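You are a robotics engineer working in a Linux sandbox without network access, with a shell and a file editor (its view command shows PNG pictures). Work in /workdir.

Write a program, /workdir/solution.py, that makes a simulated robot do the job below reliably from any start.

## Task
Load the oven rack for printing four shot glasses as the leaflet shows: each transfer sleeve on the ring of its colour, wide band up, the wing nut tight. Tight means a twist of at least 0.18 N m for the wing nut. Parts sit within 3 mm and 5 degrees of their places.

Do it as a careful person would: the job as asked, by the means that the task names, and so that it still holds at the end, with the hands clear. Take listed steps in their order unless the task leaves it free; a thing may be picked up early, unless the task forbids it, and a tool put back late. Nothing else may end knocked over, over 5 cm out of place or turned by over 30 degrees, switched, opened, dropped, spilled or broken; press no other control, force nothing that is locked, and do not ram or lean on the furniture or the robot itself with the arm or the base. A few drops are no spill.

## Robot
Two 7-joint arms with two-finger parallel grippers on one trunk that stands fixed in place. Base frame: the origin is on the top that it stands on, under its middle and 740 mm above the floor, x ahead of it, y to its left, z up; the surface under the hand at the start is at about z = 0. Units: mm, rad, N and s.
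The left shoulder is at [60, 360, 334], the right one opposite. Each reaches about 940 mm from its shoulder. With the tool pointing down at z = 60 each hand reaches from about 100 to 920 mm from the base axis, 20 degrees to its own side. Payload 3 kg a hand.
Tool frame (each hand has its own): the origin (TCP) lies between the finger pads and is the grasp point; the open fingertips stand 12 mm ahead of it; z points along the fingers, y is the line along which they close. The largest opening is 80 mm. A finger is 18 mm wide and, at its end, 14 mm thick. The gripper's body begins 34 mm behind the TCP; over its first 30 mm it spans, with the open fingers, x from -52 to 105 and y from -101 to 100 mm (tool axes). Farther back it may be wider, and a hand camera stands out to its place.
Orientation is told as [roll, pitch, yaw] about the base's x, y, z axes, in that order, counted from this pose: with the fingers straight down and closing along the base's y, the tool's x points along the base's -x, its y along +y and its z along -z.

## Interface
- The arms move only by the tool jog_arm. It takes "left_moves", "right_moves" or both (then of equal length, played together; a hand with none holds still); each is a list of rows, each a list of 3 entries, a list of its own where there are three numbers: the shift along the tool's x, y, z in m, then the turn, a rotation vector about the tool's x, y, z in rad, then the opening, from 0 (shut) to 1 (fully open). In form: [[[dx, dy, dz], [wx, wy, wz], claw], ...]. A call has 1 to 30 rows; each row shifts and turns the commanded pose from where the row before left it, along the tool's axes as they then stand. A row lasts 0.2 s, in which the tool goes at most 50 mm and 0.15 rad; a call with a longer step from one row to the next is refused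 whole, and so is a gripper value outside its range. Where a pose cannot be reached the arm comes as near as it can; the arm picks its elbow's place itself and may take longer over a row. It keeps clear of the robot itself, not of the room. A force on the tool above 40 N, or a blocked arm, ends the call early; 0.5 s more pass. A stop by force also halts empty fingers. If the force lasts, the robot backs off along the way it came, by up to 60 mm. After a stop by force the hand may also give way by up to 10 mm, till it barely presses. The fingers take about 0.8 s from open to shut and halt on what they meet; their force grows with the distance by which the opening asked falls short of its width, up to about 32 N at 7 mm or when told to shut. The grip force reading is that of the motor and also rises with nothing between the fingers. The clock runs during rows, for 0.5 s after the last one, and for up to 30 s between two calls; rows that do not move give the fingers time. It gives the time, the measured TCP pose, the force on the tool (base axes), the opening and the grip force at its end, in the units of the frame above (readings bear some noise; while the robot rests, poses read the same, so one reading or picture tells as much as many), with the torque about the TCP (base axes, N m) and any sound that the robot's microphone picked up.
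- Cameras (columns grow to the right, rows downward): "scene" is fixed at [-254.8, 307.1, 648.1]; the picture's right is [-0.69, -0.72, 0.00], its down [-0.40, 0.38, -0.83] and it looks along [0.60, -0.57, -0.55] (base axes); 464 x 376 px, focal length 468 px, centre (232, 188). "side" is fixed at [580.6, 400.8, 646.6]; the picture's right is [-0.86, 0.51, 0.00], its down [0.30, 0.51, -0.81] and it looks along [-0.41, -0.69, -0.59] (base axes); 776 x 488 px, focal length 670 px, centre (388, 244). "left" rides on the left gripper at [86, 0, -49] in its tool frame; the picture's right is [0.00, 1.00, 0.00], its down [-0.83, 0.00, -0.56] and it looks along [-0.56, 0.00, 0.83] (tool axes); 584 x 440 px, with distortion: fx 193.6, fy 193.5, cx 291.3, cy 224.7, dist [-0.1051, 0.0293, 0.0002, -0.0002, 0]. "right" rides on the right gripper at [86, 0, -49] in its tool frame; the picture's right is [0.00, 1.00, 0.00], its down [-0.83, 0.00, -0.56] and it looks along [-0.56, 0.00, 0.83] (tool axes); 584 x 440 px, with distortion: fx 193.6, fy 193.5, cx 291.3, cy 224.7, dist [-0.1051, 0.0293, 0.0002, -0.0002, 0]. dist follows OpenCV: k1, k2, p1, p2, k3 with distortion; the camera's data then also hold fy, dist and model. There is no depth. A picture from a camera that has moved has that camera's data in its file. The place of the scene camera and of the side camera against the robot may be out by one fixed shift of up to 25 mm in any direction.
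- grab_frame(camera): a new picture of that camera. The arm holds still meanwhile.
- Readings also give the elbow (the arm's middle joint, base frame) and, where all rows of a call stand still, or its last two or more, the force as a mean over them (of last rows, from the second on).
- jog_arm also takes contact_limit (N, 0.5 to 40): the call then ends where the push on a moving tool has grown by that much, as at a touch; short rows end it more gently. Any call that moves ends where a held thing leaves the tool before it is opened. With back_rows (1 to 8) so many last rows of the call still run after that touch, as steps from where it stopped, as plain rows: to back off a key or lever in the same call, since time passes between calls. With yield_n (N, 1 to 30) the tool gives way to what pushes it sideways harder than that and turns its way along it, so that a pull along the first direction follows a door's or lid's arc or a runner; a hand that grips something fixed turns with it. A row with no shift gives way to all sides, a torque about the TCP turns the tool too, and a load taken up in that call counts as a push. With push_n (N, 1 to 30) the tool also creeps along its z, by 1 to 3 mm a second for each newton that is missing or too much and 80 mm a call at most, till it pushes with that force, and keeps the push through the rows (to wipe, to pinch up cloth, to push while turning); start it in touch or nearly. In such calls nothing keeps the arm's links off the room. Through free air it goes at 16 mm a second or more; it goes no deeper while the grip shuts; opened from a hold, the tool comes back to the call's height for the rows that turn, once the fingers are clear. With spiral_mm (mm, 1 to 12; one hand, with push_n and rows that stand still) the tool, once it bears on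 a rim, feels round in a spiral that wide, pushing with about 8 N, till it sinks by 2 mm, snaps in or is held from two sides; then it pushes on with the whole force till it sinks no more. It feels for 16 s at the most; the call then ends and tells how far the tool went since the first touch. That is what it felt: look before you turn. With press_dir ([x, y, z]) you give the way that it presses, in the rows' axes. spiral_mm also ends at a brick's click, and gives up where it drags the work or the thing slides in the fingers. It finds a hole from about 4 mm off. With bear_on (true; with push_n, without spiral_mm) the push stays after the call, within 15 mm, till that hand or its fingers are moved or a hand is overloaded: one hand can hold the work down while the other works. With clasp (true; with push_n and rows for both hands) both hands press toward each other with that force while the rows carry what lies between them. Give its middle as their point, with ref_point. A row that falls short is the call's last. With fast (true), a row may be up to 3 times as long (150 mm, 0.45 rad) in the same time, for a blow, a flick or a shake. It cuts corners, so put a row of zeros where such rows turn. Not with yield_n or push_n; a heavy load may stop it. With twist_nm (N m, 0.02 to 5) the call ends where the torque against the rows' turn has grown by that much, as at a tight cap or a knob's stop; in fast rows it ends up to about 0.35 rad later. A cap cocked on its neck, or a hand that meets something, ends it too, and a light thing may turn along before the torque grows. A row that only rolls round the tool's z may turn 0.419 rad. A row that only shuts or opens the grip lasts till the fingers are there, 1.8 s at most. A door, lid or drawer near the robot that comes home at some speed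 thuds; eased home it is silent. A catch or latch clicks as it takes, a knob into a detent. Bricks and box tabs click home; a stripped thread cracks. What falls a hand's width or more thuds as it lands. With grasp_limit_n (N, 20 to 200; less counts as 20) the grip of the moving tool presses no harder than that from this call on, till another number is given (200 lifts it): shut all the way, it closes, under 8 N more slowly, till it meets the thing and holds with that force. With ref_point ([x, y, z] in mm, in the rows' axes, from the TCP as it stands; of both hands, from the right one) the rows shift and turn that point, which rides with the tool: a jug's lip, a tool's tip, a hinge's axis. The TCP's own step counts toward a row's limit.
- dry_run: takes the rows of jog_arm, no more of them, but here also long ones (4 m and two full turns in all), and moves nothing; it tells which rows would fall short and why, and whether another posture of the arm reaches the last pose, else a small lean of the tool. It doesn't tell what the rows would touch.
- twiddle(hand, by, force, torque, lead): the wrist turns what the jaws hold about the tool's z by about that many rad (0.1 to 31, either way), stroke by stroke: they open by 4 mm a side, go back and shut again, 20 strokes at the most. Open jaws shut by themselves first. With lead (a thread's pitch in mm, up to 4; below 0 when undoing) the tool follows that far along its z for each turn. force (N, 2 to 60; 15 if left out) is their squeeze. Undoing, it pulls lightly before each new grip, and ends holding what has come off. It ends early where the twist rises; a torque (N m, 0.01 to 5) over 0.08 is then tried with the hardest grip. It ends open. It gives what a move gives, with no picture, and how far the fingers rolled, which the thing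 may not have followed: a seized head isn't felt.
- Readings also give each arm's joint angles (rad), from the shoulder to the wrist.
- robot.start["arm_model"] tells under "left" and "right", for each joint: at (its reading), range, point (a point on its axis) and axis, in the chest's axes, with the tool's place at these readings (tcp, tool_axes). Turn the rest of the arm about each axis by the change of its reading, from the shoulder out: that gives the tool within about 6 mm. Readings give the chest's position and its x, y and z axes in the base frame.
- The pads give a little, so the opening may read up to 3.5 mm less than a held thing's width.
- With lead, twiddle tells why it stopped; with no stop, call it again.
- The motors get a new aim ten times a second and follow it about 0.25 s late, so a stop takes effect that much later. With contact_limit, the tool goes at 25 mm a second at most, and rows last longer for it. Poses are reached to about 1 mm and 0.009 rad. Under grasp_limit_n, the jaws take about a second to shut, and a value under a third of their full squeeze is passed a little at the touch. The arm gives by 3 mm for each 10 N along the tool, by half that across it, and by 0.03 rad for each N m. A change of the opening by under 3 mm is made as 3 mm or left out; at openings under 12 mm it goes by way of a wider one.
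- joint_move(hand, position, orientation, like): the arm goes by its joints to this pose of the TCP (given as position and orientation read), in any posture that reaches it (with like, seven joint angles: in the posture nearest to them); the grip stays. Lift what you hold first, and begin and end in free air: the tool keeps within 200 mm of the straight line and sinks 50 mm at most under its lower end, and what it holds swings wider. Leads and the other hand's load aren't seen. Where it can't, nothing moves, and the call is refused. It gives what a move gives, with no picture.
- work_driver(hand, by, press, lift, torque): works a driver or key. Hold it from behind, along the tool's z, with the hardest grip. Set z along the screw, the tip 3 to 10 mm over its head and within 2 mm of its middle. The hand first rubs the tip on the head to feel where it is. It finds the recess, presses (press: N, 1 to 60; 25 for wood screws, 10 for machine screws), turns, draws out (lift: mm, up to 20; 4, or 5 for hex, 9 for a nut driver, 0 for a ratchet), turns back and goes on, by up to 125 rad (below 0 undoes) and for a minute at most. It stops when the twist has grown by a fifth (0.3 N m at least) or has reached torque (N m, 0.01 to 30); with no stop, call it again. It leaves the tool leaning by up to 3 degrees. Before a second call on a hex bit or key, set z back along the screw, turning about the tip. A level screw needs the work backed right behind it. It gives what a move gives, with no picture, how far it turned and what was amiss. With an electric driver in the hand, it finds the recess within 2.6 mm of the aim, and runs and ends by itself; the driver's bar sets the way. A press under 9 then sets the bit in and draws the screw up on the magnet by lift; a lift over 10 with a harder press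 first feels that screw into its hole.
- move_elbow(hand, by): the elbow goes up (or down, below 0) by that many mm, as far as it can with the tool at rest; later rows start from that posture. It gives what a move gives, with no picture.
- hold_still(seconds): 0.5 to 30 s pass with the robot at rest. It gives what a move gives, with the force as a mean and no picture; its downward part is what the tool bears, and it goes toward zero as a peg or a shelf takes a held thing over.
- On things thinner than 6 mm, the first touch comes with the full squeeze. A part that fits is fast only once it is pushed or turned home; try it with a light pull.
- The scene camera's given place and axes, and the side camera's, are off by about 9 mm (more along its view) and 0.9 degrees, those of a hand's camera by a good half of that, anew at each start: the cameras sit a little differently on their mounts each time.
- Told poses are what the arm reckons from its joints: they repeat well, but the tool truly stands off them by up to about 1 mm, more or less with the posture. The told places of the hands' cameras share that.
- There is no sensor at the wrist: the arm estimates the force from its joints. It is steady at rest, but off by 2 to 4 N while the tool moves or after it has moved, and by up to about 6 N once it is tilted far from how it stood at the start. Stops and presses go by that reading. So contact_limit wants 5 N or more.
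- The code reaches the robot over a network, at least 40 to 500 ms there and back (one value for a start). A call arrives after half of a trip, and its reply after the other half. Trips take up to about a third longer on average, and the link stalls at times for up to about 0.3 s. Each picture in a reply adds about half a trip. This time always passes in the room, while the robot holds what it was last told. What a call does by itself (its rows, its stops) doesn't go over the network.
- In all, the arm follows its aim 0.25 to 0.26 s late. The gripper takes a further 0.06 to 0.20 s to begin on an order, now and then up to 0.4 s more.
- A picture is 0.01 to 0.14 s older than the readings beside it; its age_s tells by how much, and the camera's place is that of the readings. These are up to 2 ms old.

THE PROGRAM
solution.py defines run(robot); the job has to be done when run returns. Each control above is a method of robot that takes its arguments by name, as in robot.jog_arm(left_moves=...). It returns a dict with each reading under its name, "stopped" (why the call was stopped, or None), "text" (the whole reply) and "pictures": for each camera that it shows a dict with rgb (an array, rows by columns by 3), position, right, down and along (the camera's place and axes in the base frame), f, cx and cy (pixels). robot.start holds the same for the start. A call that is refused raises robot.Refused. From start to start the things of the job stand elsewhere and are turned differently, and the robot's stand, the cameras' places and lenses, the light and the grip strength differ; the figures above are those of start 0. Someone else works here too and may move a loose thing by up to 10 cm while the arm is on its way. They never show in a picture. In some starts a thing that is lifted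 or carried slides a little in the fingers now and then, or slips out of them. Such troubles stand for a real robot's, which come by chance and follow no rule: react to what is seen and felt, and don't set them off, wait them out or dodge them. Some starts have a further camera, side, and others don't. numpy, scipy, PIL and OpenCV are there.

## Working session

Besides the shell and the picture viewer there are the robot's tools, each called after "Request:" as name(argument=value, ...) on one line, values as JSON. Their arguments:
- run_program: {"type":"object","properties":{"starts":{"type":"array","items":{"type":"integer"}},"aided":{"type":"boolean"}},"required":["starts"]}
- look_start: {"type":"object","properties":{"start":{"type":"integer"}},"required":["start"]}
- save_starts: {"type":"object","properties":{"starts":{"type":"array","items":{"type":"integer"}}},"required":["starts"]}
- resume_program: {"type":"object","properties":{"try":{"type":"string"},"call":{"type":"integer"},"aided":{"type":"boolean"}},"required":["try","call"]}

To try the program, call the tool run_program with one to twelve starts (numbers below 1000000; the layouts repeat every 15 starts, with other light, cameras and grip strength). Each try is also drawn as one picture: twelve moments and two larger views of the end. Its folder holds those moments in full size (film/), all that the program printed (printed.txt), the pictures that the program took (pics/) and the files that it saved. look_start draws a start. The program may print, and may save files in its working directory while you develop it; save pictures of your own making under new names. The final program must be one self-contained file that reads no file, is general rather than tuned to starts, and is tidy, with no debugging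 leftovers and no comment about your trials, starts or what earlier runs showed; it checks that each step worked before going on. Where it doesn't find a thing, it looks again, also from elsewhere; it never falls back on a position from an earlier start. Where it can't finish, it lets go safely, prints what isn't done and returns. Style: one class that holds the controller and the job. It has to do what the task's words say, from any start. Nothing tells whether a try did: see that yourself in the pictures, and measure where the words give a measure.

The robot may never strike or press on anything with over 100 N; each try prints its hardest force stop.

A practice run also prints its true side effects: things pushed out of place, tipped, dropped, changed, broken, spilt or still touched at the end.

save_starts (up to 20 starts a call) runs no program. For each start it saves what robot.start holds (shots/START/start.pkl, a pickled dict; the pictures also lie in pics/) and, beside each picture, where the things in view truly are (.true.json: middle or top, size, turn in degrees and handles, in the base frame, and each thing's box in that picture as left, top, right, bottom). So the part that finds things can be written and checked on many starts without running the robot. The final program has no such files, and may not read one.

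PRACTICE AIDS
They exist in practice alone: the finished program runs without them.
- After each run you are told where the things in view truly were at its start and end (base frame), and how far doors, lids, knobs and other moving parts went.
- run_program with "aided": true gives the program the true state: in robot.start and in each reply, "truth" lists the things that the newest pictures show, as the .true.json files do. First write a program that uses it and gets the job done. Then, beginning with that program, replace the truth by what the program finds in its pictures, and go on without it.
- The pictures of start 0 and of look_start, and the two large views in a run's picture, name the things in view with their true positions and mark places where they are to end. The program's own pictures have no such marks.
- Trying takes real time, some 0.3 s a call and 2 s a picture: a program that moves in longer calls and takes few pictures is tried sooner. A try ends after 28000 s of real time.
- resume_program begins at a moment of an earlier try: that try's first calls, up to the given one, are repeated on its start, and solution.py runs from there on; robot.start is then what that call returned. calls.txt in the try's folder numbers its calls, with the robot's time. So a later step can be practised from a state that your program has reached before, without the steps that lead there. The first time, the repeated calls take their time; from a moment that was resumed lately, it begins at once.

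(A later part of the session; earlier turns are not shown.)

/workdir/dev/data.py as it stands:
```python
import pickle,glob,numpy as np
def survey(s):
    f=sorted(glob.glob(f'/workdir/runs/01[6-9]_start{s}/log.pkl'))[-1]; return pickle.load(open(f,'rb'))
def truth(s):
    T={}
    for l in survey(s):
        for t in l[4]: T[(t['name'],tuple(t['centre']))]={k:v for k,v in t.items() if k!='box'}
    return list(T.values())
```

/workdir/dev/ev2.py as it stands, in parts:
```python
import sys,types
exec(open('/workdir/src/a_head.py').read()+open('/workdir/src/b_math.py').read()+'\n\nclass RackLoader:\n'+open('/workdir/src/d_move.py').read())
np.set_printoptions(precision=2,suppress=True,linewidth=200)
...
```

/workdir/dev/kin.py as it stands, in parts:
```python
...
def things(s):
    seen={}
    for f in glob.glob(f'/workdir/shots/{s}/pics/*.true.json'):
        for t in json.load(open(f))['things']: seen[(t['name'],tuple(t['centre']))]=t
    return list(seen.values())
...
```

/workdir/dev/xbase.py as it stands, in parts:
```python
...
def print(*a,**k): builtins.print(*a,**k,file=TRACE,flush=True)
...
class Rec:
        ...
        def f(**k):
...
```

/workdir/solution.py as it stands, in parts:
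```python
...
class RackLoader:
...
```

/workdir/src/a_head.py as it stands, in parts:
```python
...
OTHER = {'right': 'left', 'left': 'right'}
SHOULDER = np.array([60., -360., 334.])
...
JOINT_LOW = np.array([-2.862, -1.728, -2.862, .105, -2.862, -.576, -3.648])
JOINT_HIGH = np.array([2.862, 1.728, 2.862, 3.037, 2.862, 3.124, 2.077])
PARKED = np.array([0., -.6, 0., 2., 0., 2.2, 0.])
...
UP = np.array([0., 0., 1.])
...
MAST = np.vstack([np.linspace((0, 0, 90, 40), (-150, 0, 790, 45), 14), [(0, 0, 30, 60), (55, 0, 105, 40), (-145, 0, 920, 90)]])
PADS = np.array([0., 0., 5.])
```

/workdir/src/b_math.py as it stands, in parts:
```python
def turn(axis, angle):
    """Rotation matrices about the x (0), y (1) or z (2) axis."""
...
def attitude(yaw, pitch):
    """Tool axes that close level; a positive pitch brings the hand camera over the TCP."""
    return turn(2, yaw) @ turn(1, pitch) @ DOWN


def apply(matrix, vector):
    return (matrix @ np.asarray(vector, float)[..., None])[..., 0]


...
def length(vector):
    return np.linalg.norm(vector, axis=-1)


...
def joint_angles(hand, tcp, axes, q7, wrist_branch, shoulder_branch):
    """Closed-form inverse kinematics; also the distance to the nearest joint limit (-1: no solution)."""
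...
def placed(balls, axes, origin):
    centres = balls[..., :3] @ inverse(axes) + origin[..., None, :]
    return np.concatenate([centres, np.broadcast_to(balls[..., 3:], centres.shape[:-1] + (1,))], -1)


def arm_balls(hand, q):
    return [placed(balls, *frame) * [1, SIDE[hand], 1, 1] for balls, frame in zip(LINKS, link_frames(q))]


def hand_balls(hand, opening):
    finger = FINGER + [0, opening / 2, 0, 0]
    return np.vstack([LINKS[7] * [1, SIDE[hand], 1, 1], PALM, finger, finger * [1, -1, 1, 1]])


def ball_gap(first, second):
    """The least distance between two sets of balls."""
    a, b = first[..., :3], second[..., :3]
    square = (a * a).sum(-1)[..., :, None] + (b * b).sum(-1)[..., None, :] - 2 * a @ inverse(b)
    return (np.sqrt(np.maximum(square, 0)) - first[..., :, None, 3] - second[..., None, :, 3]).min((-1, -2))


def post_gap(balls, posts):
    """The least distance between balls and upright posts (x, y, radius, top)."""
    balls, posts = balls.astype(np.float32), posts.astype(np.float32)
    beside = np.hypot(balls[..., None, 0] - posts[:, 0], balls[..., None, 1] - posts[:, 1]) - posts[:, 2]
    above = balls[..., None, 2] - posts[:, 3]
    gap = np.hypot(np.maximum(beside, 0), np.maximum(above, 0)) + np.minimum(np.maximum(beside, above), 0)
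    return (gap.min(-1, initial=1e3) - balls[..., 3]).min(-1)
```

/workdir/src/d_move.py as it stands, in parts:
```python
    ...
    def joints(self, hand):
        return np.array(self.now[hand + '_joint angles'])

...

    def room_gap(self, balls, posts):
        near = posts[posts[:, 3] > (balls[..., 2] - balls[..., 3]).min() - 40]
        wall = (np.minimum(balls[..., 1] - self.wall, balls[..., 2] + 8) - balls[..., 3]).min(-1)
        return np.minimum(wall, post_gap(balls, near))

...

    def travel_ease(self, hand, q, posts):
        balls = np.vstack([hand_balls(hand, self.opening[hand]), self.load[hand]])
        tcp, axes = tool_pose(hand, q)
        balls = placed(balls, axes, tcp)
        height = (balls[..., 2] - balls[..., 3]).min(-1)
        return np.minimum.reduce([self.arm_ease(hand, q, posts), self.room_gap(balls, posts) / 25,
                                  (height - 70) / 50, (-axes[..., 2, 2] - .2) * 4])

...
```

View /workdir/tmp/m.png

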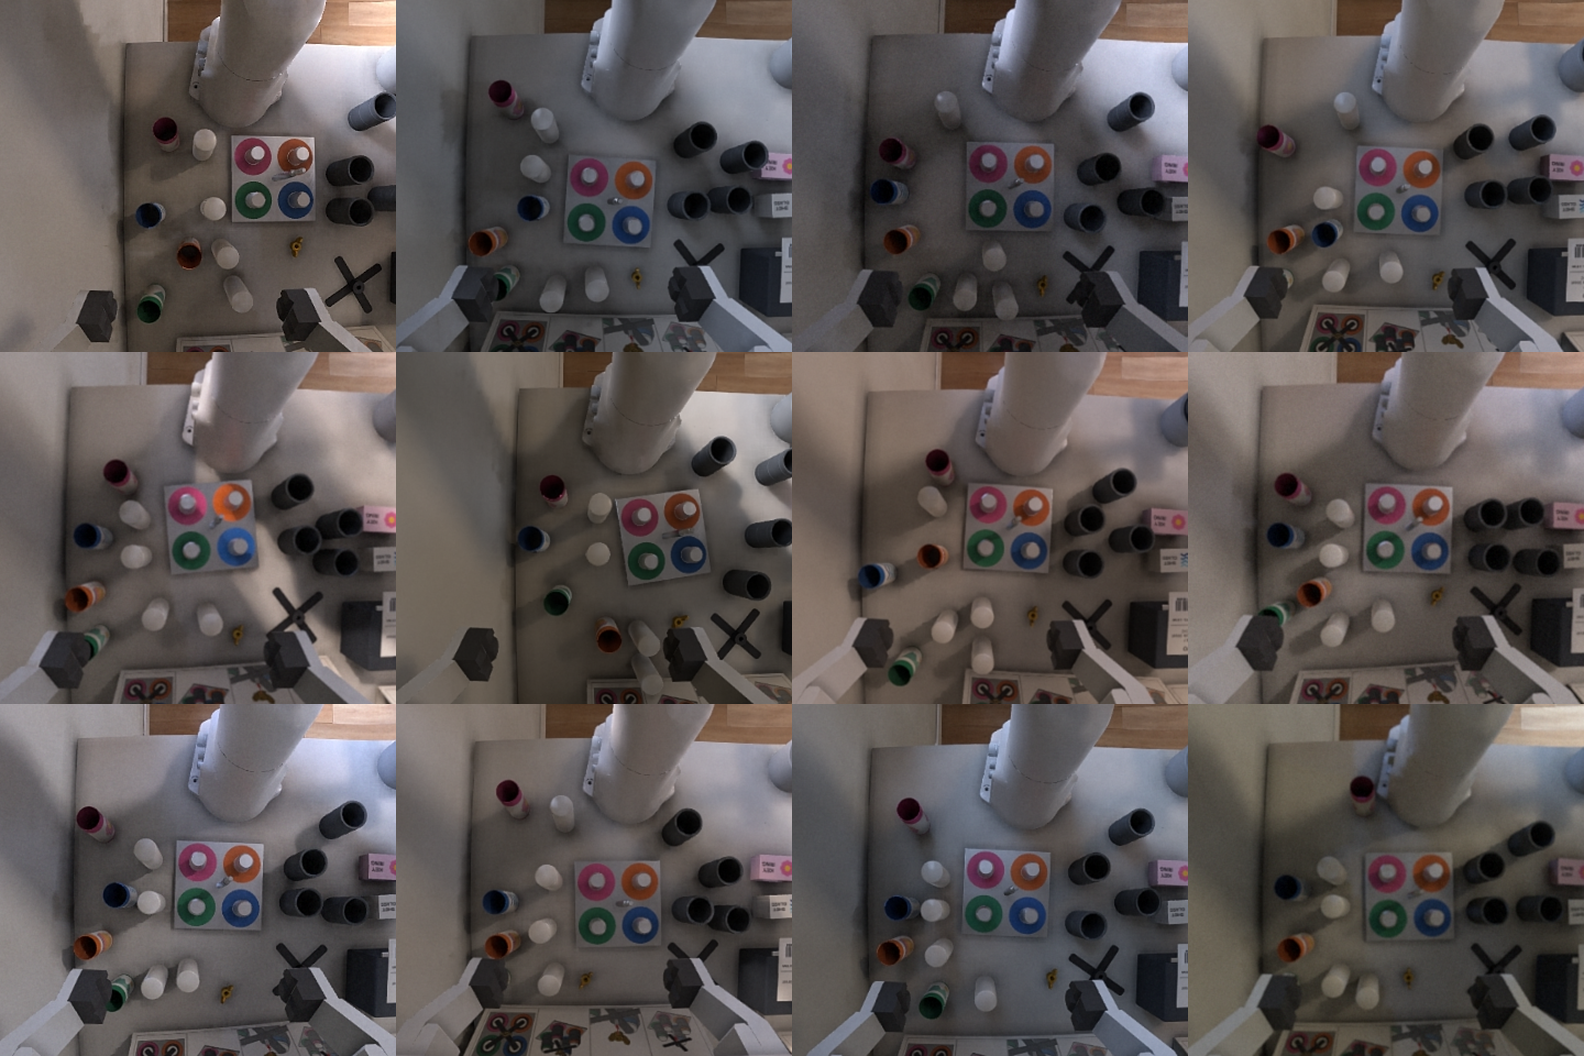

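```bash
cd /workdir; python - <<'E'
s=open('src/a_head.py').read()
s+='''EYE = np.array([86., 0., -49.])
NO_BALLS = np.zeros((0, 4))

# The rack in its own frame.
PLATE, PLATE_HALF, RING_RADIUS, PEG_TOP, ROD_TOP = 8., 85., 37.3, 38., 118.
PEGS = {'blue': (43.7, 43.7), 'green': (43.7, -43.7), 'orange': (-43.7, 43.7), 'pink': (-43.7, -43.7)}
RACK_PLAY = 40.


def sort(height, radius, hold, opening, width, entry, seat, **more):
    """A sort of part. hold: the pads' height on it; entry, release, seat: heights of its foot on the rack."""
    usual = dict(aside=0., squeeze=0., release=seat, fold=24)
    return SimpleNamespace(height=height, radius=radius, hold=hold, opening=opening, width=width,
                           entry=entry, seat=seat, **{**usual, **more})


SORTS = {
    'glass': sort(80., 19., 70., 54., 37.3, PEG_TOP, PLATE),
    'sleeve': sort(74., 21., 66., 56., 41., 88., PLATE, squeeze=39.5),
    'wrap': sort(64., 26., 58., 18., 6.3, 88., PLATE, aside=24., release=46.),
    'cross': sort(16., 13., 16., 40., 25., ROD_TOP, 88., fold=4),
    'nut': sort(22., 9., 11., 34., 17., ROD_TOP, 111., fold=2)}
'''
open('src/a_head.py','w').write(s)
s=open('src/b_math.py').read()
s+='''

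def heading(yaw):
    return np.stack([np.cos(yaw), np.sin(yaw), np.zeros_like(yaw)], -1)


def part_balls(name):
    """A part as balls in its own frame, which has its origin at the foot."""
    if name == 'cross':
        return np.array([(0, 0, 6, 14)] + [(*heading(arm * np.pi / 2)[:2] * reach, 1, 9)
                                           for arm in range(4) for reach in (22, 36, 50, 64)])
    if name == 'nut':
        return np.array([(-14, 0, 14, 8), (0, 0, 9, 10), (14, 0, 14, 8)], float)
    height, radius = SORTS[name].height, SORTS[name].radius
    return np.linspace((0, 0, .6 * radius, radius), (0, 0, height - radius, radius), 4)
'''
open('src/b_math.py','w').write(s)

s=open('src/d_move.py').read()
a=s.index("    def room_gap"); b=s.index("    def travel_ease")
s=s[:a]+'''    def on_rack(self, x, y, z):
        return self.rack.foot + turn(2, self.rack.yaw) @ (x, y, z)

    def posts(self, *left_out):
        """All that stands on the table, as upright posts."""
        posts = [(*self.on_rack(0, 0, 0)[:2], 6, ROD_TOP)]
        posts += [(*self.on_rack(*peg, 0)[:2], 15.5, PEG_TOP) for peg in PEGS.values()]
        posts += [(*self.on_rack(x, y, 0)[:2], 20, PLATE) for x in np.linspace(-68, 68, 7) for y in (-68, 68)]
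        posts += [(*self.on_rack(x, y, 0)[:2], 20, PLATE) for y in np.linspace(-45, 45, 5) for x in (-68, 68)]
        for part in self.parts:
            if not any(part is other for other in left_out):
                balls = placed(part_balls(part.name), part.axes, part.foot)
                posts += [(x, y, radius, z + (radius if z > 2 else 4)) for x, y, z, radius in balls]
        return np.vstack([posts, self.clutter])

    def room_gap(self, balls, posts):
        near = posts[posts[:, 3] > (balls[..., 2] - balls[..., 3]).min() - 40]
        wall = (np.minimum(balls[..., 1] - self.wall, balls[..., 2] + 8) - balls[..., 3]).min(-1)
        return np.minimum(wall, post_gap(balls, near))

    def arm_ease(self, hand, q, posts):
        """How well the links keep off the robot and the room: 1 is ample, 0 touches."""
        links = arm_balls(hand, q)
        other = np.vstack(arm_balls(OTHER[hand], self.joints(OTHER[hand])) + [MAST])
        robot = np.minimum(ball_gap(np.concatenate(links[:3], -2), np.concatenate(links[5:], -2)),
                           ball_gap(np.concatenate(links[3:], -2), other))
        elbow = self.room_gap(np.concatenate(links[2:5], -2), posts)
        wrist = self.room_gap(np.concatenate(links[5:7], -2), posts)
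        return np.minimum.reduce([(robot - 12) / 20, (elbow - 30) / 40, (wrist - 5) / 25])

    def postures(self, hand, points, axes, opening, posts):
        """For each tool attitude, the ease of a stroke through its points, and the posture at the first."""
        points = points.transpose(1, 0, 2)
        reach = length(posts[:, :2] - points[0, :, :2].mean(0)) - posts[:, 2]
        fine = np.concatenate([points[:1]] + [np.linspace(a, b, 4)[1:] for a, b in zip(points, points[1:])])
        hand_ease = self.room_gap(placed(hand_balls(hand, opening), axes, fine), posts[reach < 260]).min(0) / 8
        ease, best = np.full(len(axes), -1.), np.zeros((len(axes), 7))
        rolls = np.arange(JOINT_LOW[6] + .05, JOINT_HIGH[6], .12)
        branches = [grid.ravel() for grid in np.meshgrid(rolls, [1, -1], [1, -1])]
        for index in np.nonzero(hand_ease > 0)[0]:
            q, slack = joint_angles(hand, points[:, index, None], axes[index], *branches)
            swing = abs(np.diff(q, axis=0)).max((0, 2), initial=0)
            valid = (slack.min(0) > .02) & (swing < .8) & (abs(q[0, :, 0]) < 2.2)
            if valid.any():
                q, slack = q[:, valid], slack[:, valid]
                each = np.minimum(slack / .15, self.arm_ease(hand, q, posts[reach < 400])).min(0)
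                each = np.minimum(each, min(hand_ease[index], 1.4)) - .04 * length(q[0] - self.joints(hand))
                ease[index], best[index] = each.max(), q[0, each.argmax()]
        return ease, best

    def strokes(self, part, foot, yaw, hold, heights, yaws):
        """The best way in to a part's place for each tool yaw: (ease, hover posture, hover place of the foot).

        heights: of the foot at the hover, where it starts straight down, and at the end.
        """
        sort, axes = SORTS[part.name], attitude(yaws, hold.pitch)
        to_tcp = sort.hold * UP + hold.side * sort.aside * axes[..., 1] - apply(axes, PADS)
        posts = self.posts(part)
        around = posts[length(posts[:, :2] - foot[:2]) > 8]
        load = placed(part_balls(part.name), turn(2, yaw), np.zeros(3))
        best = None
        for out in (40, 0, 80):
            feet = np.tile([[*foot[:2], z] for z in heights], (len(yaws), 1, 1))
            feet[:, 0] += out * heading(yaws)
            ease, q = self.postures('right', feet + to_tcp[:, None], axes, sort.opening, around)
            gaps = post_gap(placed(load, np.eye(3), np.linspace(feet[:, 1], feet[:, 0], 6)), around)
            ease[gaps.min(0) < np.minimum(gaps[0] - 1, 8)] = -1
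            found = [ease, q, feet[:, 0]]
            better = np.nonzero(ease > best[0] + .1)[0] if best else ()
            best = best or found
            for kept, new in zip(best, found):
                kept[list(better)] = new[list(better)]
            if (best[0] > .8).sum() > 3:
                break
        return best

    def plan_transfer(self, part, goal):
        """One hold that suits both the part's place and the goal, with the ways in to both; or None."""
        sort, best = SORTS[part.name], None
        steps = np.arange(24)
        yaws = [thing.yaw + steps * np.pi / 12 for thing in (part, goal)]
        fits = (steps[:, None] - steps) % (24 // sort.fold) == 0
        if part.name == 'nut':
            fits = (steps[:, None] % 12 == 0) & (steps % (1 if goal.seat else 12) == 0)
        heights = [(max(105, 165 - sort.hold), thing.foot[2] + 25, thing.foot[2]) for thing in (part, goal)]
        if goal.seat:
            heights[1] = (max(105, sort.entry + 30), sort.entry + 8, sort.release)
        for rank, pitch in enumerate(np.radians([34, 42, 26, 50, 15, 58, 0, 66])):
            for side in (1, -1) if sort.aside else (0,):
                hold = SimpleNamespace(pitch=pitch, side=side)
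                pick = self.strokes(part, part.foot, part.yaw, hold, heights[0], yaws[0])
                if pick[0].max() <= 0:
                    continue
                place = self.strokes(part, goal.foot, goal.yaw, hold, heights[1], yaws[1])
                worst = np.minimum(pick[0][:, None], place[0])
                both = np.where(fits, worst + .05 * (pick[0][:, None] + place[0]), -9)
                i, j = np.unravel_index(both.argmax(), both.shape)
                hold.ease = worst[i, j] - .04 * rank
                if worst[i, j] > 0 and (best is None or hold.ease > best.ease):
                    hold.pick, hold.place = [
                        SimpleNamespace(yaw=yaw[k], ease=way[0][k], q=way[1][k], hover=way[2][k])
                        for yaw, way, k in zip(yaws, (pick, place), (i, j))]
                    best = hold
            if best and best.ease > .55 - .04 * rank:
                break
        return best

    def plan_rack_shift(self):
        """A nearby free place for the rack at which the arms reach all of it well."""
        loose = [placed(part_balls(part.name), part.axes, part.foot) + [0, 0, 0, 20 * (part.name == 'nut')]
                 for part in self.parts if not part.seat]
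        discs = np.vstack([balls[:, [0, 1, 3]] for balls in loose] + [self.clutter[:, :3]])
        pegs = np.array([self.on_rack(*peg, 0)[:2] for peg in PEGS.values()]) - self.rack.foot[:2]

        def gaps(xy):
            beyond = abs((discs[:, :2] - xy) @ turn(2, self.rack.yaw)[:2, :2]) - PLATE_HALF
            return length(np.maximum(beyond, 0)) - discs[:, 2]

        def worth(xy):
            return (min(length(xy + pegs - SHOULDER[:2]).min(), 190) - .2 * length(xy - self.rack.foot[:2])
                    - max(length(xy - SHOULDER[:2] * (1, -1)) - 792, 0))

        here, least = self.rack.foot[:2], np.minimum(gaps(self.rack.foot[:2]) - .5, 6)
        grid = np.mgrid[-RACK_PLAY:RACK_PLAY + 1:4, -RACK_PLAY:RACK_PLAY + 1:4].reshape(2, -1).T
        places = [xy for xy in self.rack.home + grid[length(grid) <= RACK_PLAY]
                  if all((gaps(at) > least).all() for at in np.linspace(here, xy, 4))]
        best = max(places + [here], key=worth)
        return best if worth(best) > worth(here) + 5 else None

'''+s[b:]
open('src/d_move.py','w').write(s)
E
cat > dev/off.py <<'E'
import sys,pickle,time; sys.path.insert(0,'/workdir/dev')
import data,kin
R=lambda f:open(f).read()
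exec(R('/workdir/src/a_head.py')+R('/workdir/src/b_math.py')+'\n\nclass RackLoader:\n'+R('/workdir/src/d_move.py'))
np.set_printoptions(precision=2,suppress=True,linewidth=220)
COL=dict(wave='blue',mountain='green',flower='pink',sunrise='orange')
def parts_of(T):
    out=[]
    for t in T:
        n=t['name'].split()[-1]
        if n in SORTS:
            yaw=np.radians(t['yaw']+45*(n=='cross'))*(n in('cross','nut'))
            out.append(SimpleNamespace(name=n,colour=COL.get(t['name'].split()[0]),foot=np.array([*t['centre'][:2],0.]),yaw=yaw,axes=turn(2,yaw),seat=None))
    return out
def clutter_of(T,c):
    fy=35 if c[1]>-330 else -65
    out=[[x,y,15,80] for x in np.linspace(388,488,6) for y in np.linspace(fy-50,fy+50,6)]+[[x,y,15,50] for x in np.linspace(180,335,8) for y in (fy+5,fy+25)]
    for t in T:
        if t['name']=='leaflet':
            A=turn(2,np.radians(t['yaw']+90))[:2,:2]
            out+=[[*(t['centre'][:2]+A@[-85+z*.55,y]),15,z+10] for z in range(10,280,25) for y in range(-205,210,20)]
    return np.array(out,float)
def mk(n):
    x=RackLoader(); T=data.truth(n) if n!=2 else kin.things(2); rk=[t for t in T if 'rack' in t['name']][0]; c=np.array(rk['centre'][:2])
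    x.now={'left_joint angles':PARKED,'right_joint angles':np.array([-.5,-.4,.6,2.6,.3,1.4,0])}
    x.rack=SimpleNamespace(foot=np.array([*c,0.]),yaw=np.radians(rk['yaw']+90),home=c); x.parts=parts_of(T); x.clutter=clutter_of(T,c)
    x.wall=min(p.foot[1] for p in x.parts)-46; x.opening={'left':80,'right':80}; x.load={'left':NO_BALLS,'right':NO_BALLS}; x.random=np.random.default_rng(0)
    return x
E
cat > dev/feas.py <<'E'
from off import *
def show(h): return 'NONE' if h is None else '%.2f(p%.0f %.1f/%.1f)'%(h.ease,np.degrees(h.pitch),h.pick.ease,h.place.ease)
for n in map(int,sys.argv[1:]):
    x=mk(n); t0=time.time(); to=x.plan_rack_shift(); out=[]
    if to is not None: x.rack.foot[:2]=to
    pegs=sorted(PEGS,key=lambda c:length(x.on_rack(*PEGS[c],0)[:2]-SHOULDER[:2]))
    print('START',n,'wall',x.wall,'shift',None if to is None else to-x.rack.home,'near r %.0f'%length(x.on_rack(*PEGS[pegs[0]],0)[:2]-SHOULDER[:2]),'rL %.0f'%length(x.rack.foot[:2]-[60,360]))
    for name in SORTS:
        out=[]
        for c in pegs if name in('glass','sleeve','wrap') else ['rod']:
            goal=SimpleNamespace(foot=x.on_rack(*PEGS.get(c,(0,0)),SORTS[name].seat),yaw=x.rack.yaw+np.pi/4*(name=='cross'),seat=c)
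            p=max([p for p in x.parts if p.name==name and not p.seat and p.colour in(None,c)],key=lambda p:length(p.foot[:2]-SHOULDER[:2]))
            h=x.plan_transfer(p,goal); out.append(show(h))
            if h: x.now['right_joint angles']=h.place.q
            p.foot,p.yaw,p.seat=goal.foot,goal.yaw,c; p.axes=turn(2,p.yaw)
        print('  ',name,*out)
    print('   %.0f s'%(time.time()-t0),flush=True)
E
cd dev; export OMP_NUM_THREADS=1; (python feas.py 0 1 2 3 4 5 6 7 > ../tmp/f1.txt 2>&1 &  python feas.py 8 9 10 11 12 13 14 > ../tmp/f2.txt 2>&1; wait); cat ../tmp/f1.txt ../tmp/f2.txt
```

```text
START 0 wall -570.0 shift None near r 134 rL 669
   glass 0.17(p50 1.3/0.3) 1.05(p42 1.4/1.1) 1.36(p34 1.4/1.4) 0.56(p42 0.6/1.4)
   sleeve NONE 0.71(p42 1.4/0.8) 0.77(p42 0.8/1.4) 0.70(p42 0.7/1.4)
   wrap 0.65(p50 1.3/0.8) 0.66(p34 1.4/0.7) 0.76(p34 0.8/1.4) 1.38(p34 1.4/1.4)
   cross 1.03(p42 1.3/1.1)
   nut 0.77(p34 1.1/0.8)
   6 s
START 1 wall -664.0 shift None near r 191 rL 792
   glass 0.85(p42 1.3/0.9) 1.02(p34 1.4/1.0) 0.92(p34 0.9/1.4) 0.82(p34 0.8/1.4)
   sleeve 0.68(p42 0.8/0.7) 0.03(p34 0.0/1.1) 1.35(p34 1.3/1.4) 1.30(p34 1.3/1.4)
   wrap 1.02(p34 1.3/1.0) 1.36(p34 1.4/1.4) 1.35(p34 1.3/1.4) 0.57(p34 0.6/1.4)
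   cross 0.86(p34 0.9/1.4)
   nut 0.41(p26 0.5/1.4)
   6 s
START 2 wall -540.0 shift [28. 28.] near r 173 rL 653
   glass 0.68(p50 0.8/1.1) 1.13(p34 1.4/1.1) 1.36(p34 1.4/1.4) 0.26(p50 0.4/1.4)
   sleeve -0.02(p42 0.0/0.3) 1.11(p34 1.1/1.2) 1.30(p42 1.3/1.4) 0.79(p42 0.8/1.4)
   wrap 0.56(p34 1.4/0.6) 1.37(p34 1.4/1.4) 1.38(p34 1.4/1.4) 0.69(p34 0.7/1.4)
   cross 1.30(p34 1.3/1.3)
   nut 0.67(p34 0.7/1.4)
   5 s
START 3 wall -661.0 shift [8. 4.] near r 166 rL 781
   glass 0.31(p42 1.1/0.4) 0.95(p42 1.2/1.0) 1.37(p34 1.4/1.4) 0.60(p42 0.6/1.4)
   sleeve 0.31(p42 1.3/0.3) 0.21(p34 0.2/0.5) 0.59(p42 0.6/1.4) 1.30(p34 1.3/1.4)
   wrap 0.81(p42 1.4/0.8) 1.07(p34 1.4/1.1) 1.27(p34 1.3/1.4) 0.94(p34 0.9/1.4)
   cross 0.82(p34 0.8/1.3)
   nut 0.98(p34 1.0/1.4)
   7 s
START 4 wall -678.0 shift [24.  4.] near r 191 rL 791
   glass 0.84(p42 1.1/0.9) 1.08(p34 1.4/1.1) 0.94(p34 0.9/1.4) 0.74(p42 0.8/1.4)
   sleeve 0.64(p42 1.3/0.7) 0.69(p42 1.0/0.7) 1.37(p34 1.4/1.4) 0.71(p42 0.7/1.4)
   wrap 1.00(p34 1.4/1.0) 1.36(p34 1.4/1.4) 1.34(p34 1.3/1.4) 0.77(p42 0.8/1.4)
   cross 1.10(p34 1.1/1.4)
   nut 0.28(p15 0.4/0.9)
   6 s
START 5 wall -684.0 shift [40.  0.] near r 184 rL 783
   glass 0.74(p42 1.1/0.8) 0.87(p34 1.4/0.9) 1.35(p34 1.3/1.4) 1.34(p34 1.3/1.4)
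   sleeve 0.65(p42 0.8/0.7) 0.67(p42 1.2/0.7) 1.32(p34 1.3/1.4) 1.30(p34 1.3/1.4)
   wrap 0.71(p34 1.4/0.7) 1.23(p34 1.4/1.2) 1.34(p34 1.3/1.4) 1.10(p34 1.1/1.4)
   cross 1.19(p34 1.3/1.2)
   nut NONE
   5 s
START 6 wall -670.0 shift [40.  0.] near r 170 rL 787
   glass 0.69(p50 0.8/0.9) 0.94(p34 1.4/0.9) 1.37(p34 1.4/1.4) 1.37(p34 1.4/1.4)
   sleeve 0.26(p42 0.8/0.3) 0.63(p34 0.6/1.0) 0.65(p34 0.7/1.4) 1.26(p42 1.3/1.4)
   wrap 0.89(p42 1.4/0.9) 1.29(p34 1.4/1.3) 1.35(p34 1.3/1.4) 0.92(p42 1.0/1.4)
   cross 0.89(p26 1.1/1.0)
   nut 0.73(p34 0.7/1.4)
   7 s
START 7 wall -582.0 shift [32.  0.] near r 192 rL 689
   glass 0.81(p42 0.9/1.1) 0.61(p34 1.4/0.6) 1.36(p34 1.4/1.4) 0.65(p34 0.7/1.4)
   sleeve NONE 0.66(p34 1.4/0.7) 1.35(p34 1.3/1.4) 0.56(p50 0.7/1.4)
   wrap 0.87(p34 1.4/0.9) 1.12(p34 1.4/1.1) 1.12(p34 1.1/1.4) 0.83(p42 0.9/1.4)
   cross 1.28(p34 1.3/1.4)
   nut 0.02(p42 0.1/1.4)
   7 s
START 8 wall -675.0 shift [36. 12.] near r 176 rL 765
   glass 0.65(p42 1.1/0.7) 1.05(p42 1.2/1.1) 1.38(p34 1.4/1.4) 1.16(p34 1.2/1.4)
   sleeve 0.66(p42 1.4/0.7) 0.65(p42 0.7/0.7) 0.78(p42 0.8/1.4) 1.34(p34 1.3/1.4)
   wrap 1.10(p42 1.4/1.1) 0.92(p34 1.4/0.9) 1.14(p34 1.1/1.4) 1.21(p34 1.2/1.4)
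   cross 1.24(p34 1.2/1.4)
   nut 0.79(p34 0.8/1.4)
   5 s
START 9 wall -672.0 shift None near r 146 rL 767
   glass 0.58(p50 0.8/0.7) 0.44(p34 1.4/0.4) 1.37(p34 1.4/1.4) 1.37(p34 1.4/1.4)
   sleeve 0.08(p42 1.4/0.1) 0.46(p42 0.7/0.5) 1.04(p34 1.0/1.4) 0.78(p42 0.8/1.4)
   wrap 0.48(p42 1.3/0.5) 0.56(p34 1.4/0.6) 1.34(p34 1.3/1.4) 1.13(p34 1.1/1.4)
   cross 1.05(p34 1.0/1.2)
   nut 1.09(p34 1.1/1.2)
   6 s
START 10 wall -671.0 shift [36.  0.] near r 191 rL 789
   glass 0.63(p42 0.7/0.9) 1.07(p34 1.4/1.1) 0.91(p34 0.9/1.4) 0.90(p34 0.9/1.4)
   sleeve 0.66(p42 0.8/0.7) 0.70(p42 0.9/0.7) 1.35(p34 1.3/1.4) 1.35(p34 1.3/1.4)
   wrap 0.92(p34 1.4/0.9) 1.36(p34 1.4/1.4) 1.27(p34 1.3/1.4) 1.17(p34 1.2/1.4)
   cross 1.06(p34 1.1/1.4)
   nut 0.95(p26 1.0/1.4)
   4 s
START 11 wall -668.0 shift None near r 189 rL 780
   glass 0.81(p42 1.2/0.9) 1.01(p34 1.4/1.0) 1.37(p34 1.4/1.4) 0.67(p42 0.7/1.4)
   sleeve 0.67(p42 1.3/0.7) NONE 1.09(p34 1.1/1.4) 0.69(p42 0.7/1.4)
   wrap 0.85(p34 1.4/0.9) 1.35(p34 1.4/1.3) 1.34(p34 1.3/1.4) 0.52(p42 0.6/1.4)
   cross 0.52(p34 0.5/1.4)
   nut 0.67(p26 0.8/1.4)
   6 s
START 12 wall -655.0 shift [32.  8.] near r 190 rL 790
   glass 0.85(p42 1.4/0.9) 1.02(p34 1.4/1.0) 0.80(p34 0.8/1.4) 1.02(p34 1.0/1.4)
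   sleeve 0.67(p42 0.8/0.7) 0.13(p42 0.2/0.7) 0.95(p34 0.9/1.4) 1.35(p34 1.4/1.4)
   wrap 0.91(p34 1.4/0.9) 1.35(p34 1.4/1.3) 1.27(p34 1.3/1.4) 0.96(p34 1.0/1.4)
   cross 1.33(p34 1.3/1.3)
   nut 1.00(p34 1.0/1.4)
   4 s
START 13 wall -675.0 shift [24. 12.] near r 190 rL 775
   glass 0.73(p42 0.8/0.9) 1.03(p34 1.4/1.0) 1.37(p34 1.4/1.4) 1.37(p34 1.4/1.4)
   sleeve 0.66(p42 1.3/0.7) 0.16(p42 0.2/0.9) 1.21(p34 1.2/1.4) 0.69(p42 0.7/1.4)
   wrap 0.82(p34 1.3/0.8) 1.35(p34 1.4/1.3) 1.33(p34 1.3/1.4) 0.81(p34 0.8/1.4)
   cross 1.07(p34 1.1/1.4)
   nut 0.86(p26 0.9/1.4)
   5 s
START 14 wall -672.0 shift [ 28. -12.] near r 177 rL 784
   glass 0.51(p42 1.3/0.5) 0.93(p34 1.4/0.9) 1.38(p34 1.4/1.4) 0.73(p34 0.7/1.4)
   sleeve 0.46(p42 1.0/0.5) 0.43(p26 0.7/0.5) 1.06(p34 1.1/1.4) 0.78(p42 0.8/1.4)
   wrap 0.58(p34 1.4/0.6) 1.35(p34 1.4/1.3) 1.34(p34 1.3/1.4) 1.11(p34 1.1/1.4)
   cross 1.33(p34 1.3/1.4)
   nut 0.57(p34 0.6/1.4)
   4 s
```

```bash
cd /workdir; ls; ls src dev; cat src/a_head.py src/b_math.py
```

```text
dev
pics
runs
shots
solution.py
src
start0
tmp
dev:
base.py
base2.py
body.py
data.py
ev0.py
ev1.py
ev2.py
feas.py
fit0.py
kin.py
m1.py
mkx.py
mont.py
off.py
plan0.py
plan1.py
reach.py
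reach2.py
show.py
t1.py
vis0.py
x1.py
x10.py
x2.py
x3.py
x4.py
x5.py
x6.py
x7.py
x8.py
x9.py
xbase.py

src:
a_head.py
b_math.py
d_move.py
"""Loads the oven rack: glasses, transfer sleeves, wraps, hold-down cross, wing nut.

Lengths are in mm, angles in rad, places in the base frame.
"""
from types import SimpleNamespace

import cv2
import numpy as np
from scipy.optimize import least_squares
from scipy.spatial.transform import Rotation

# The right arm. The left one is its mirror image in y, at the same joint angles.
SIDE = {'right': 1., 'left': -1.}
OTHER = {'right': 'left', 'left': 'right'}
SHOULDER = np.array([60., -360., 334.])
UPPER_ARM = np.array([82.5, 0., 316.])
FOREARM = np.array([-82.5, 0., 384.])
WRIST_TO_TCP = np.array([-88., 0., 207.])
JOINT_LOW = np.array([-2.862, -1.728, -2.862, .105, -2.862, -.576, -3.648])
JOINT_HIGH = np.array([2.862, 1.728, 2.862, 3.037, 2.862, 3.124, 2.077])
PARKED = np.array([0., -.6, 0., 2., 0., 2.2, 0.])
DOWN = np.diag([-1., 1., -1.])
UP = np.array([0., 0., 1.])

# Each link as runs of balls in its own frame: first ball, last ball (x, y, z, radius), count.
LINKS = [np.vstack([np.linspace(*run) for run in link]) for link in (
    [((0, 0, -320, 72), (0, 0, -215, 58), 4), ((-80, 0, -300, 75), (-30, 0, -260, 62), 2)],
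    [((0, 0, -190, 56), (0, 0, -110, 56), 3), ((0, -20, -75, 56), (0, -72, 0, 57), 4),
     ((0, -40, 0, 56), (0, 0, 0, 56), 2)],
    [((0, 0, 190, 56), (0, 0, 110, 56), 3), ((0, 20, 75, 56), (0, 72, 0, 57), 4)],
    [((0, 0, 235, 56), (82.5, 56, 316, 56), 4)],
    [((0, -56, 0, 56), (0, -10, 0, 56), 2), ((-30, -35, 30, 56), (-82.5, 0, 120, 56), 4)],
    [((0, 0, -240, 56), (0, 20, -195, 50), 2), ((0, 55, -160, 40), (0, 88, -60, 36), 4),
     ((0, 80, 0, 50), (0, 55, 0, 50), 2)],
    [((0, 0, 0, 50), (-88, 0, 0, 50), 4), ((-88, 0, -52, 46), (-88, 0, 25, 46), 3)],
    [((0, 0, -130, 46), (0, -60, -122, 25), 2), ((0, -72, -85, 31), (0, 75, -85, 31), 6),
     ((0, -77, -60, 25), (0, 77, -60, 25), 7), ((-37, 0, -62, 19), (-30, 0, -75, 24), 2),
     ((50, 0, -80, 10), (88, 0, -60, 20), 2)])]
PALM = np.vstack([np.linspace((x, -92, -42, 8.5), (x, 92, -42, 8.5), 13) for x in (-10, 10)]
                 + [np.linspace((-47, -12, -48, 6), (-47, 12, -48, 6), 3)])
FINGER = np.array([(-4, 7, 6, 7), (4, 7, 6, 7), (0, 8, -5, 9), (0, 14, -17, 10), (0, 17, -29, 10)], float)
MAST = np.vstack([np.linspace((0, 0, 90, 40), (-150, 0, 790, 45), 14), [(0, 0, 30, 60), (55, 0, 105, 40), (-145, 0, 920, 90)]])
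PADS = np.array([0., 0., 5.])
EYE = np.array([86., 0., -49.])
NO_BALLS = np.zeros((0, 4))

# The rack in its own frame.
PLATE, PLATE_HALF, RING_RADIUS, PEG_TOP, ROD_TOP = 8., 85., 37.3, 38., 118.
PEGS = {'blue': (43.7, 43.7), 'green': (43.7, -43.7), 'orange': (-43.7, 43.7), 'pink': (-43.7, -43.7)}
RACK_PLAY = 40.


def sort(height, radius, hold, opening, width, entry, seat, **more):
    """A sort of part. hold: the pads' height on it; entry, release, seat: heights of its foot on the rack."""
    usual = dict(aside=0., squeeze=0., release=seat, fold=24)
    return SimpleNamespace(height=height, radius=radius, hold=hold, opening=opening, width=width,
                           entry=entry, seat=seat, **{**usual, **more})


SORTS = {
    'glass': sort(80., 19., 70., 54., 37.3, PEG_TOP, PLATE),
    'sleeve': sort(74., 21., 66., 56., 41., 88., PLATE, squeeze=39.5),
    'wrap': sort(64., 26., 58., 18., 6.3, 88., PLATE, aside=24., release=46.),
    'cross': sort(16., 13., 16., 40., 25., ROD_TOP, 88., fold=4),
    'nut': sort(22., 9., 11., 34., 17., ROD_TOP, 111., fold=2)}


def turn(axis, angle):
    """Rotation matrices about the x (0), y (1) or z (2) axis."""
    angle = np.asarray(angle, float)
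    i, j = (axis + 1) % 3, (axis + 2) % 3
    matrix = np.zeros(angle.shape + (3, 3))
    matrix[..., axis, axis] = 1
    matrix[..., i, i] = matrix[..., j, j] = np.cos(angle)
    matrix[..., j, i] = np.sin(angle)
    matrix[..., i, j] = -np.sin(angle)
    return matrix


def attitude(yaw, pitch):
    """Tool axes that close level; a positive pitch brings the hand camera over the TCP."""
    return turn(2, yaw) @ turn(1, pitch) @ DOWN


def apply(matrix, vector):
    return (matrix @ np.asarray(vector, float)[..., None])[..., 0]


def inverse(matrix):
    return np.swapaxes(matrix, -1, -2)


def fold(angle, period=2 * np.pi):
    return (angle + period / 2) % period - period / 2


def length(vector):
    return np.linalg.norm(vector, axis=-1)


def link_frames(q):
    """Axes and origin of the right arm's stand, six links and tool."""
    axes = [np.broadcast_to(np.eye(3), q.shape[:-1] + (3, 3))]
    for joint in range(7):
        axes.append(axes[-1] @ turn(2 - joint % 2, q[..., joint]))
    shoulder = np.broadcast_to(SHOULDER, q.shape[:-1] + (3,))
    elbow = shoulder + apply(axes[3], UPPER_ARM)
    wrist = elbow + apply(axes[4], FOREARM)
    tcp = wrist + apply(axes[6], WRIST_TO_TCP)
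    return list(zip(axes, [shoulder] * 4 + [elbow, wrist, wrist, tcp]))


def tool_pose(hand, q):
    mirror = np.diag([1, SIDE[hand], 1])
    axes, tcp = link_frames(q)[7]
    return tcp @ mirror, mirror @ axes @ mirror


def joint_angles(hand, tcp, axes, q7, wrist_branch, shoulder_branch):
    """Closed-form inverse kinematics; also the distance to the nearest joint limit (-1: no solution)."""
    mirror = np.diag([1, SIDE[hand], 1])
    axes6 = mirror @ axes @ mirror @ turn(2, -q7)
    span = tcp @ mirror - apply(axes6, WRIST_TO_TCP) - SHOULDER
    upper, fore = length(UPPER_ARM), length(FOREARM)
    bend = ((span ** 2).sum(-1) - upper ** 2 - fore ** 2) / (2 * upper * fore)
    q4 = np.arccos(np.clip(bend, -1, 1)) + np.arccos(UPPER_ARM[2] / upper) + np.arccos(FOREARM[2] / fore)
    span4, span6 = apply(turn(1, -q4), UPPER_ARM) + FOREARM, apply(inverse(axes6), span)
    tip = span4[..., 2] / np.hypot(span6[..., 0], span6[..., 2])
    q6 = np.arctan2(-span6[..., 0], span6[..., 2]) + wrist_branch * np.arccos(np.clip(tip, -1, 1))
    q6 = fold(q6 - 1.3) + 1.3
    span5 = apply(turn(1, q6), span6)
    q5 = fold(np.arctan2(span4[..., 1], span4[..., 0]) - np.arctan2(span5[..., 1], span5[..., 0]))
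    axes3 = axes6 @ turn(1, -q6) @ turn(2, -q5) @ turn(1, -q4)
    q1 = np.arctan2(shoulder_branch * axes3[..., 1, 2], shoulder_branch * axes3[..., 0, 2])
    q2 = shoulder_branch * np.arccos(np.clip(axes3[..., 2, 2], -1, 1))
    q3 = np.arctan2(shoulder_branch * axes3[..., 2, 1], -shoulder_branch * axes3[..., 2, 0])
    q = np.stack(np.broadcast_arrays(q1, q2, q3, q4, q5, q6, q7), -1)
    slack = np.minimum(q - JOINT_LOW, JOINT_HIGH - q).min(-1)
    return q, np.where((abs(bend) < 1) & (abs(tip) < 1), slack, -1)


def placed(balls, axes, origin):
    centres = balls[..., :3] @ inverse(axes) + origin[..., None, :]
    return np.concatenate([centres, np.broadcast_to(balls[..., 3:], centres.shape[:-1] + (1,))], -1)


def arm_balls(hand, q):
    return [placed(balls, *frame) * [1, SIDE[hand], 1, 1] for balls, frame in zip(LINKS, link_frames(q))]


def hand_balls(hand, opening):
    finger = FINGER + [0, opening / 2, 0, 0]
    return np.vstack([LINKS[7] * [1, SIDE[hand], 1, 1], PALM, finger, finger * [1, -1, 1, 1]])


def ball_gap(first, second):
    """The least distance between two sets of balls."""
    a, b = first[..., :3], second[..., :3]
    square = (a * a).sum(-1)[..., :, None] + (b * b).sum(-1)[..., None, :] - 2 * a @ inverse(b)
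    return (np.sqrt(np.maximum(square, 0)) - first[..., :, None, 3] - second[..., None, :, 3]).min((-1, -2))


def post_gap(balls, posts):
    """The least distance between balls and upright posts (x, y, radius, top)."""
    balls, posts = balls.astype(np.float32), posts.astype(np.float32)
    beside = np.hypot(balls[..., None, 0] - posts[:, 0], balls[..., None, 1] - posts[:, 1]) - posts[:, 2]
    above = balls[..., None, 2] - posts[:, 3]
    gap = np.hypot(np.maximum(beside, 0), np.maximum(above, 0)) + np.minimum(np.maximum(beside, above), 0)
    return (gap.min(-1, initial=1e3) - balls[..., 3]).min(-1)


def heading(yaw):
    return np.stack([np.cos(yaw), np.sin(yaw), np.zeros_like(yaw)], -1)


def part_balls(name):
    """A part as balls in its own frame, which has its origin at the foot."""
    if name == 'cross':
        return np.array([(0, 0, 6, 14)] + [(*heading(arm * np.pi / 2)[:2] * reach, 1, 9)
                                           for arm in range(4) for reach in (22, 36, 50, 64)])
    if name == 'nut':
        return np.array([(-14, 0, 14, 8), (0, 0, 9, 10), (14, 0, 14, 8)], float)
    height, radius = SORTS[name].height, SORTS[name].radius
    return np.linspace((0, 0, .6 * radius, radius), (0, 0, height - radius, radius), 4)
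```

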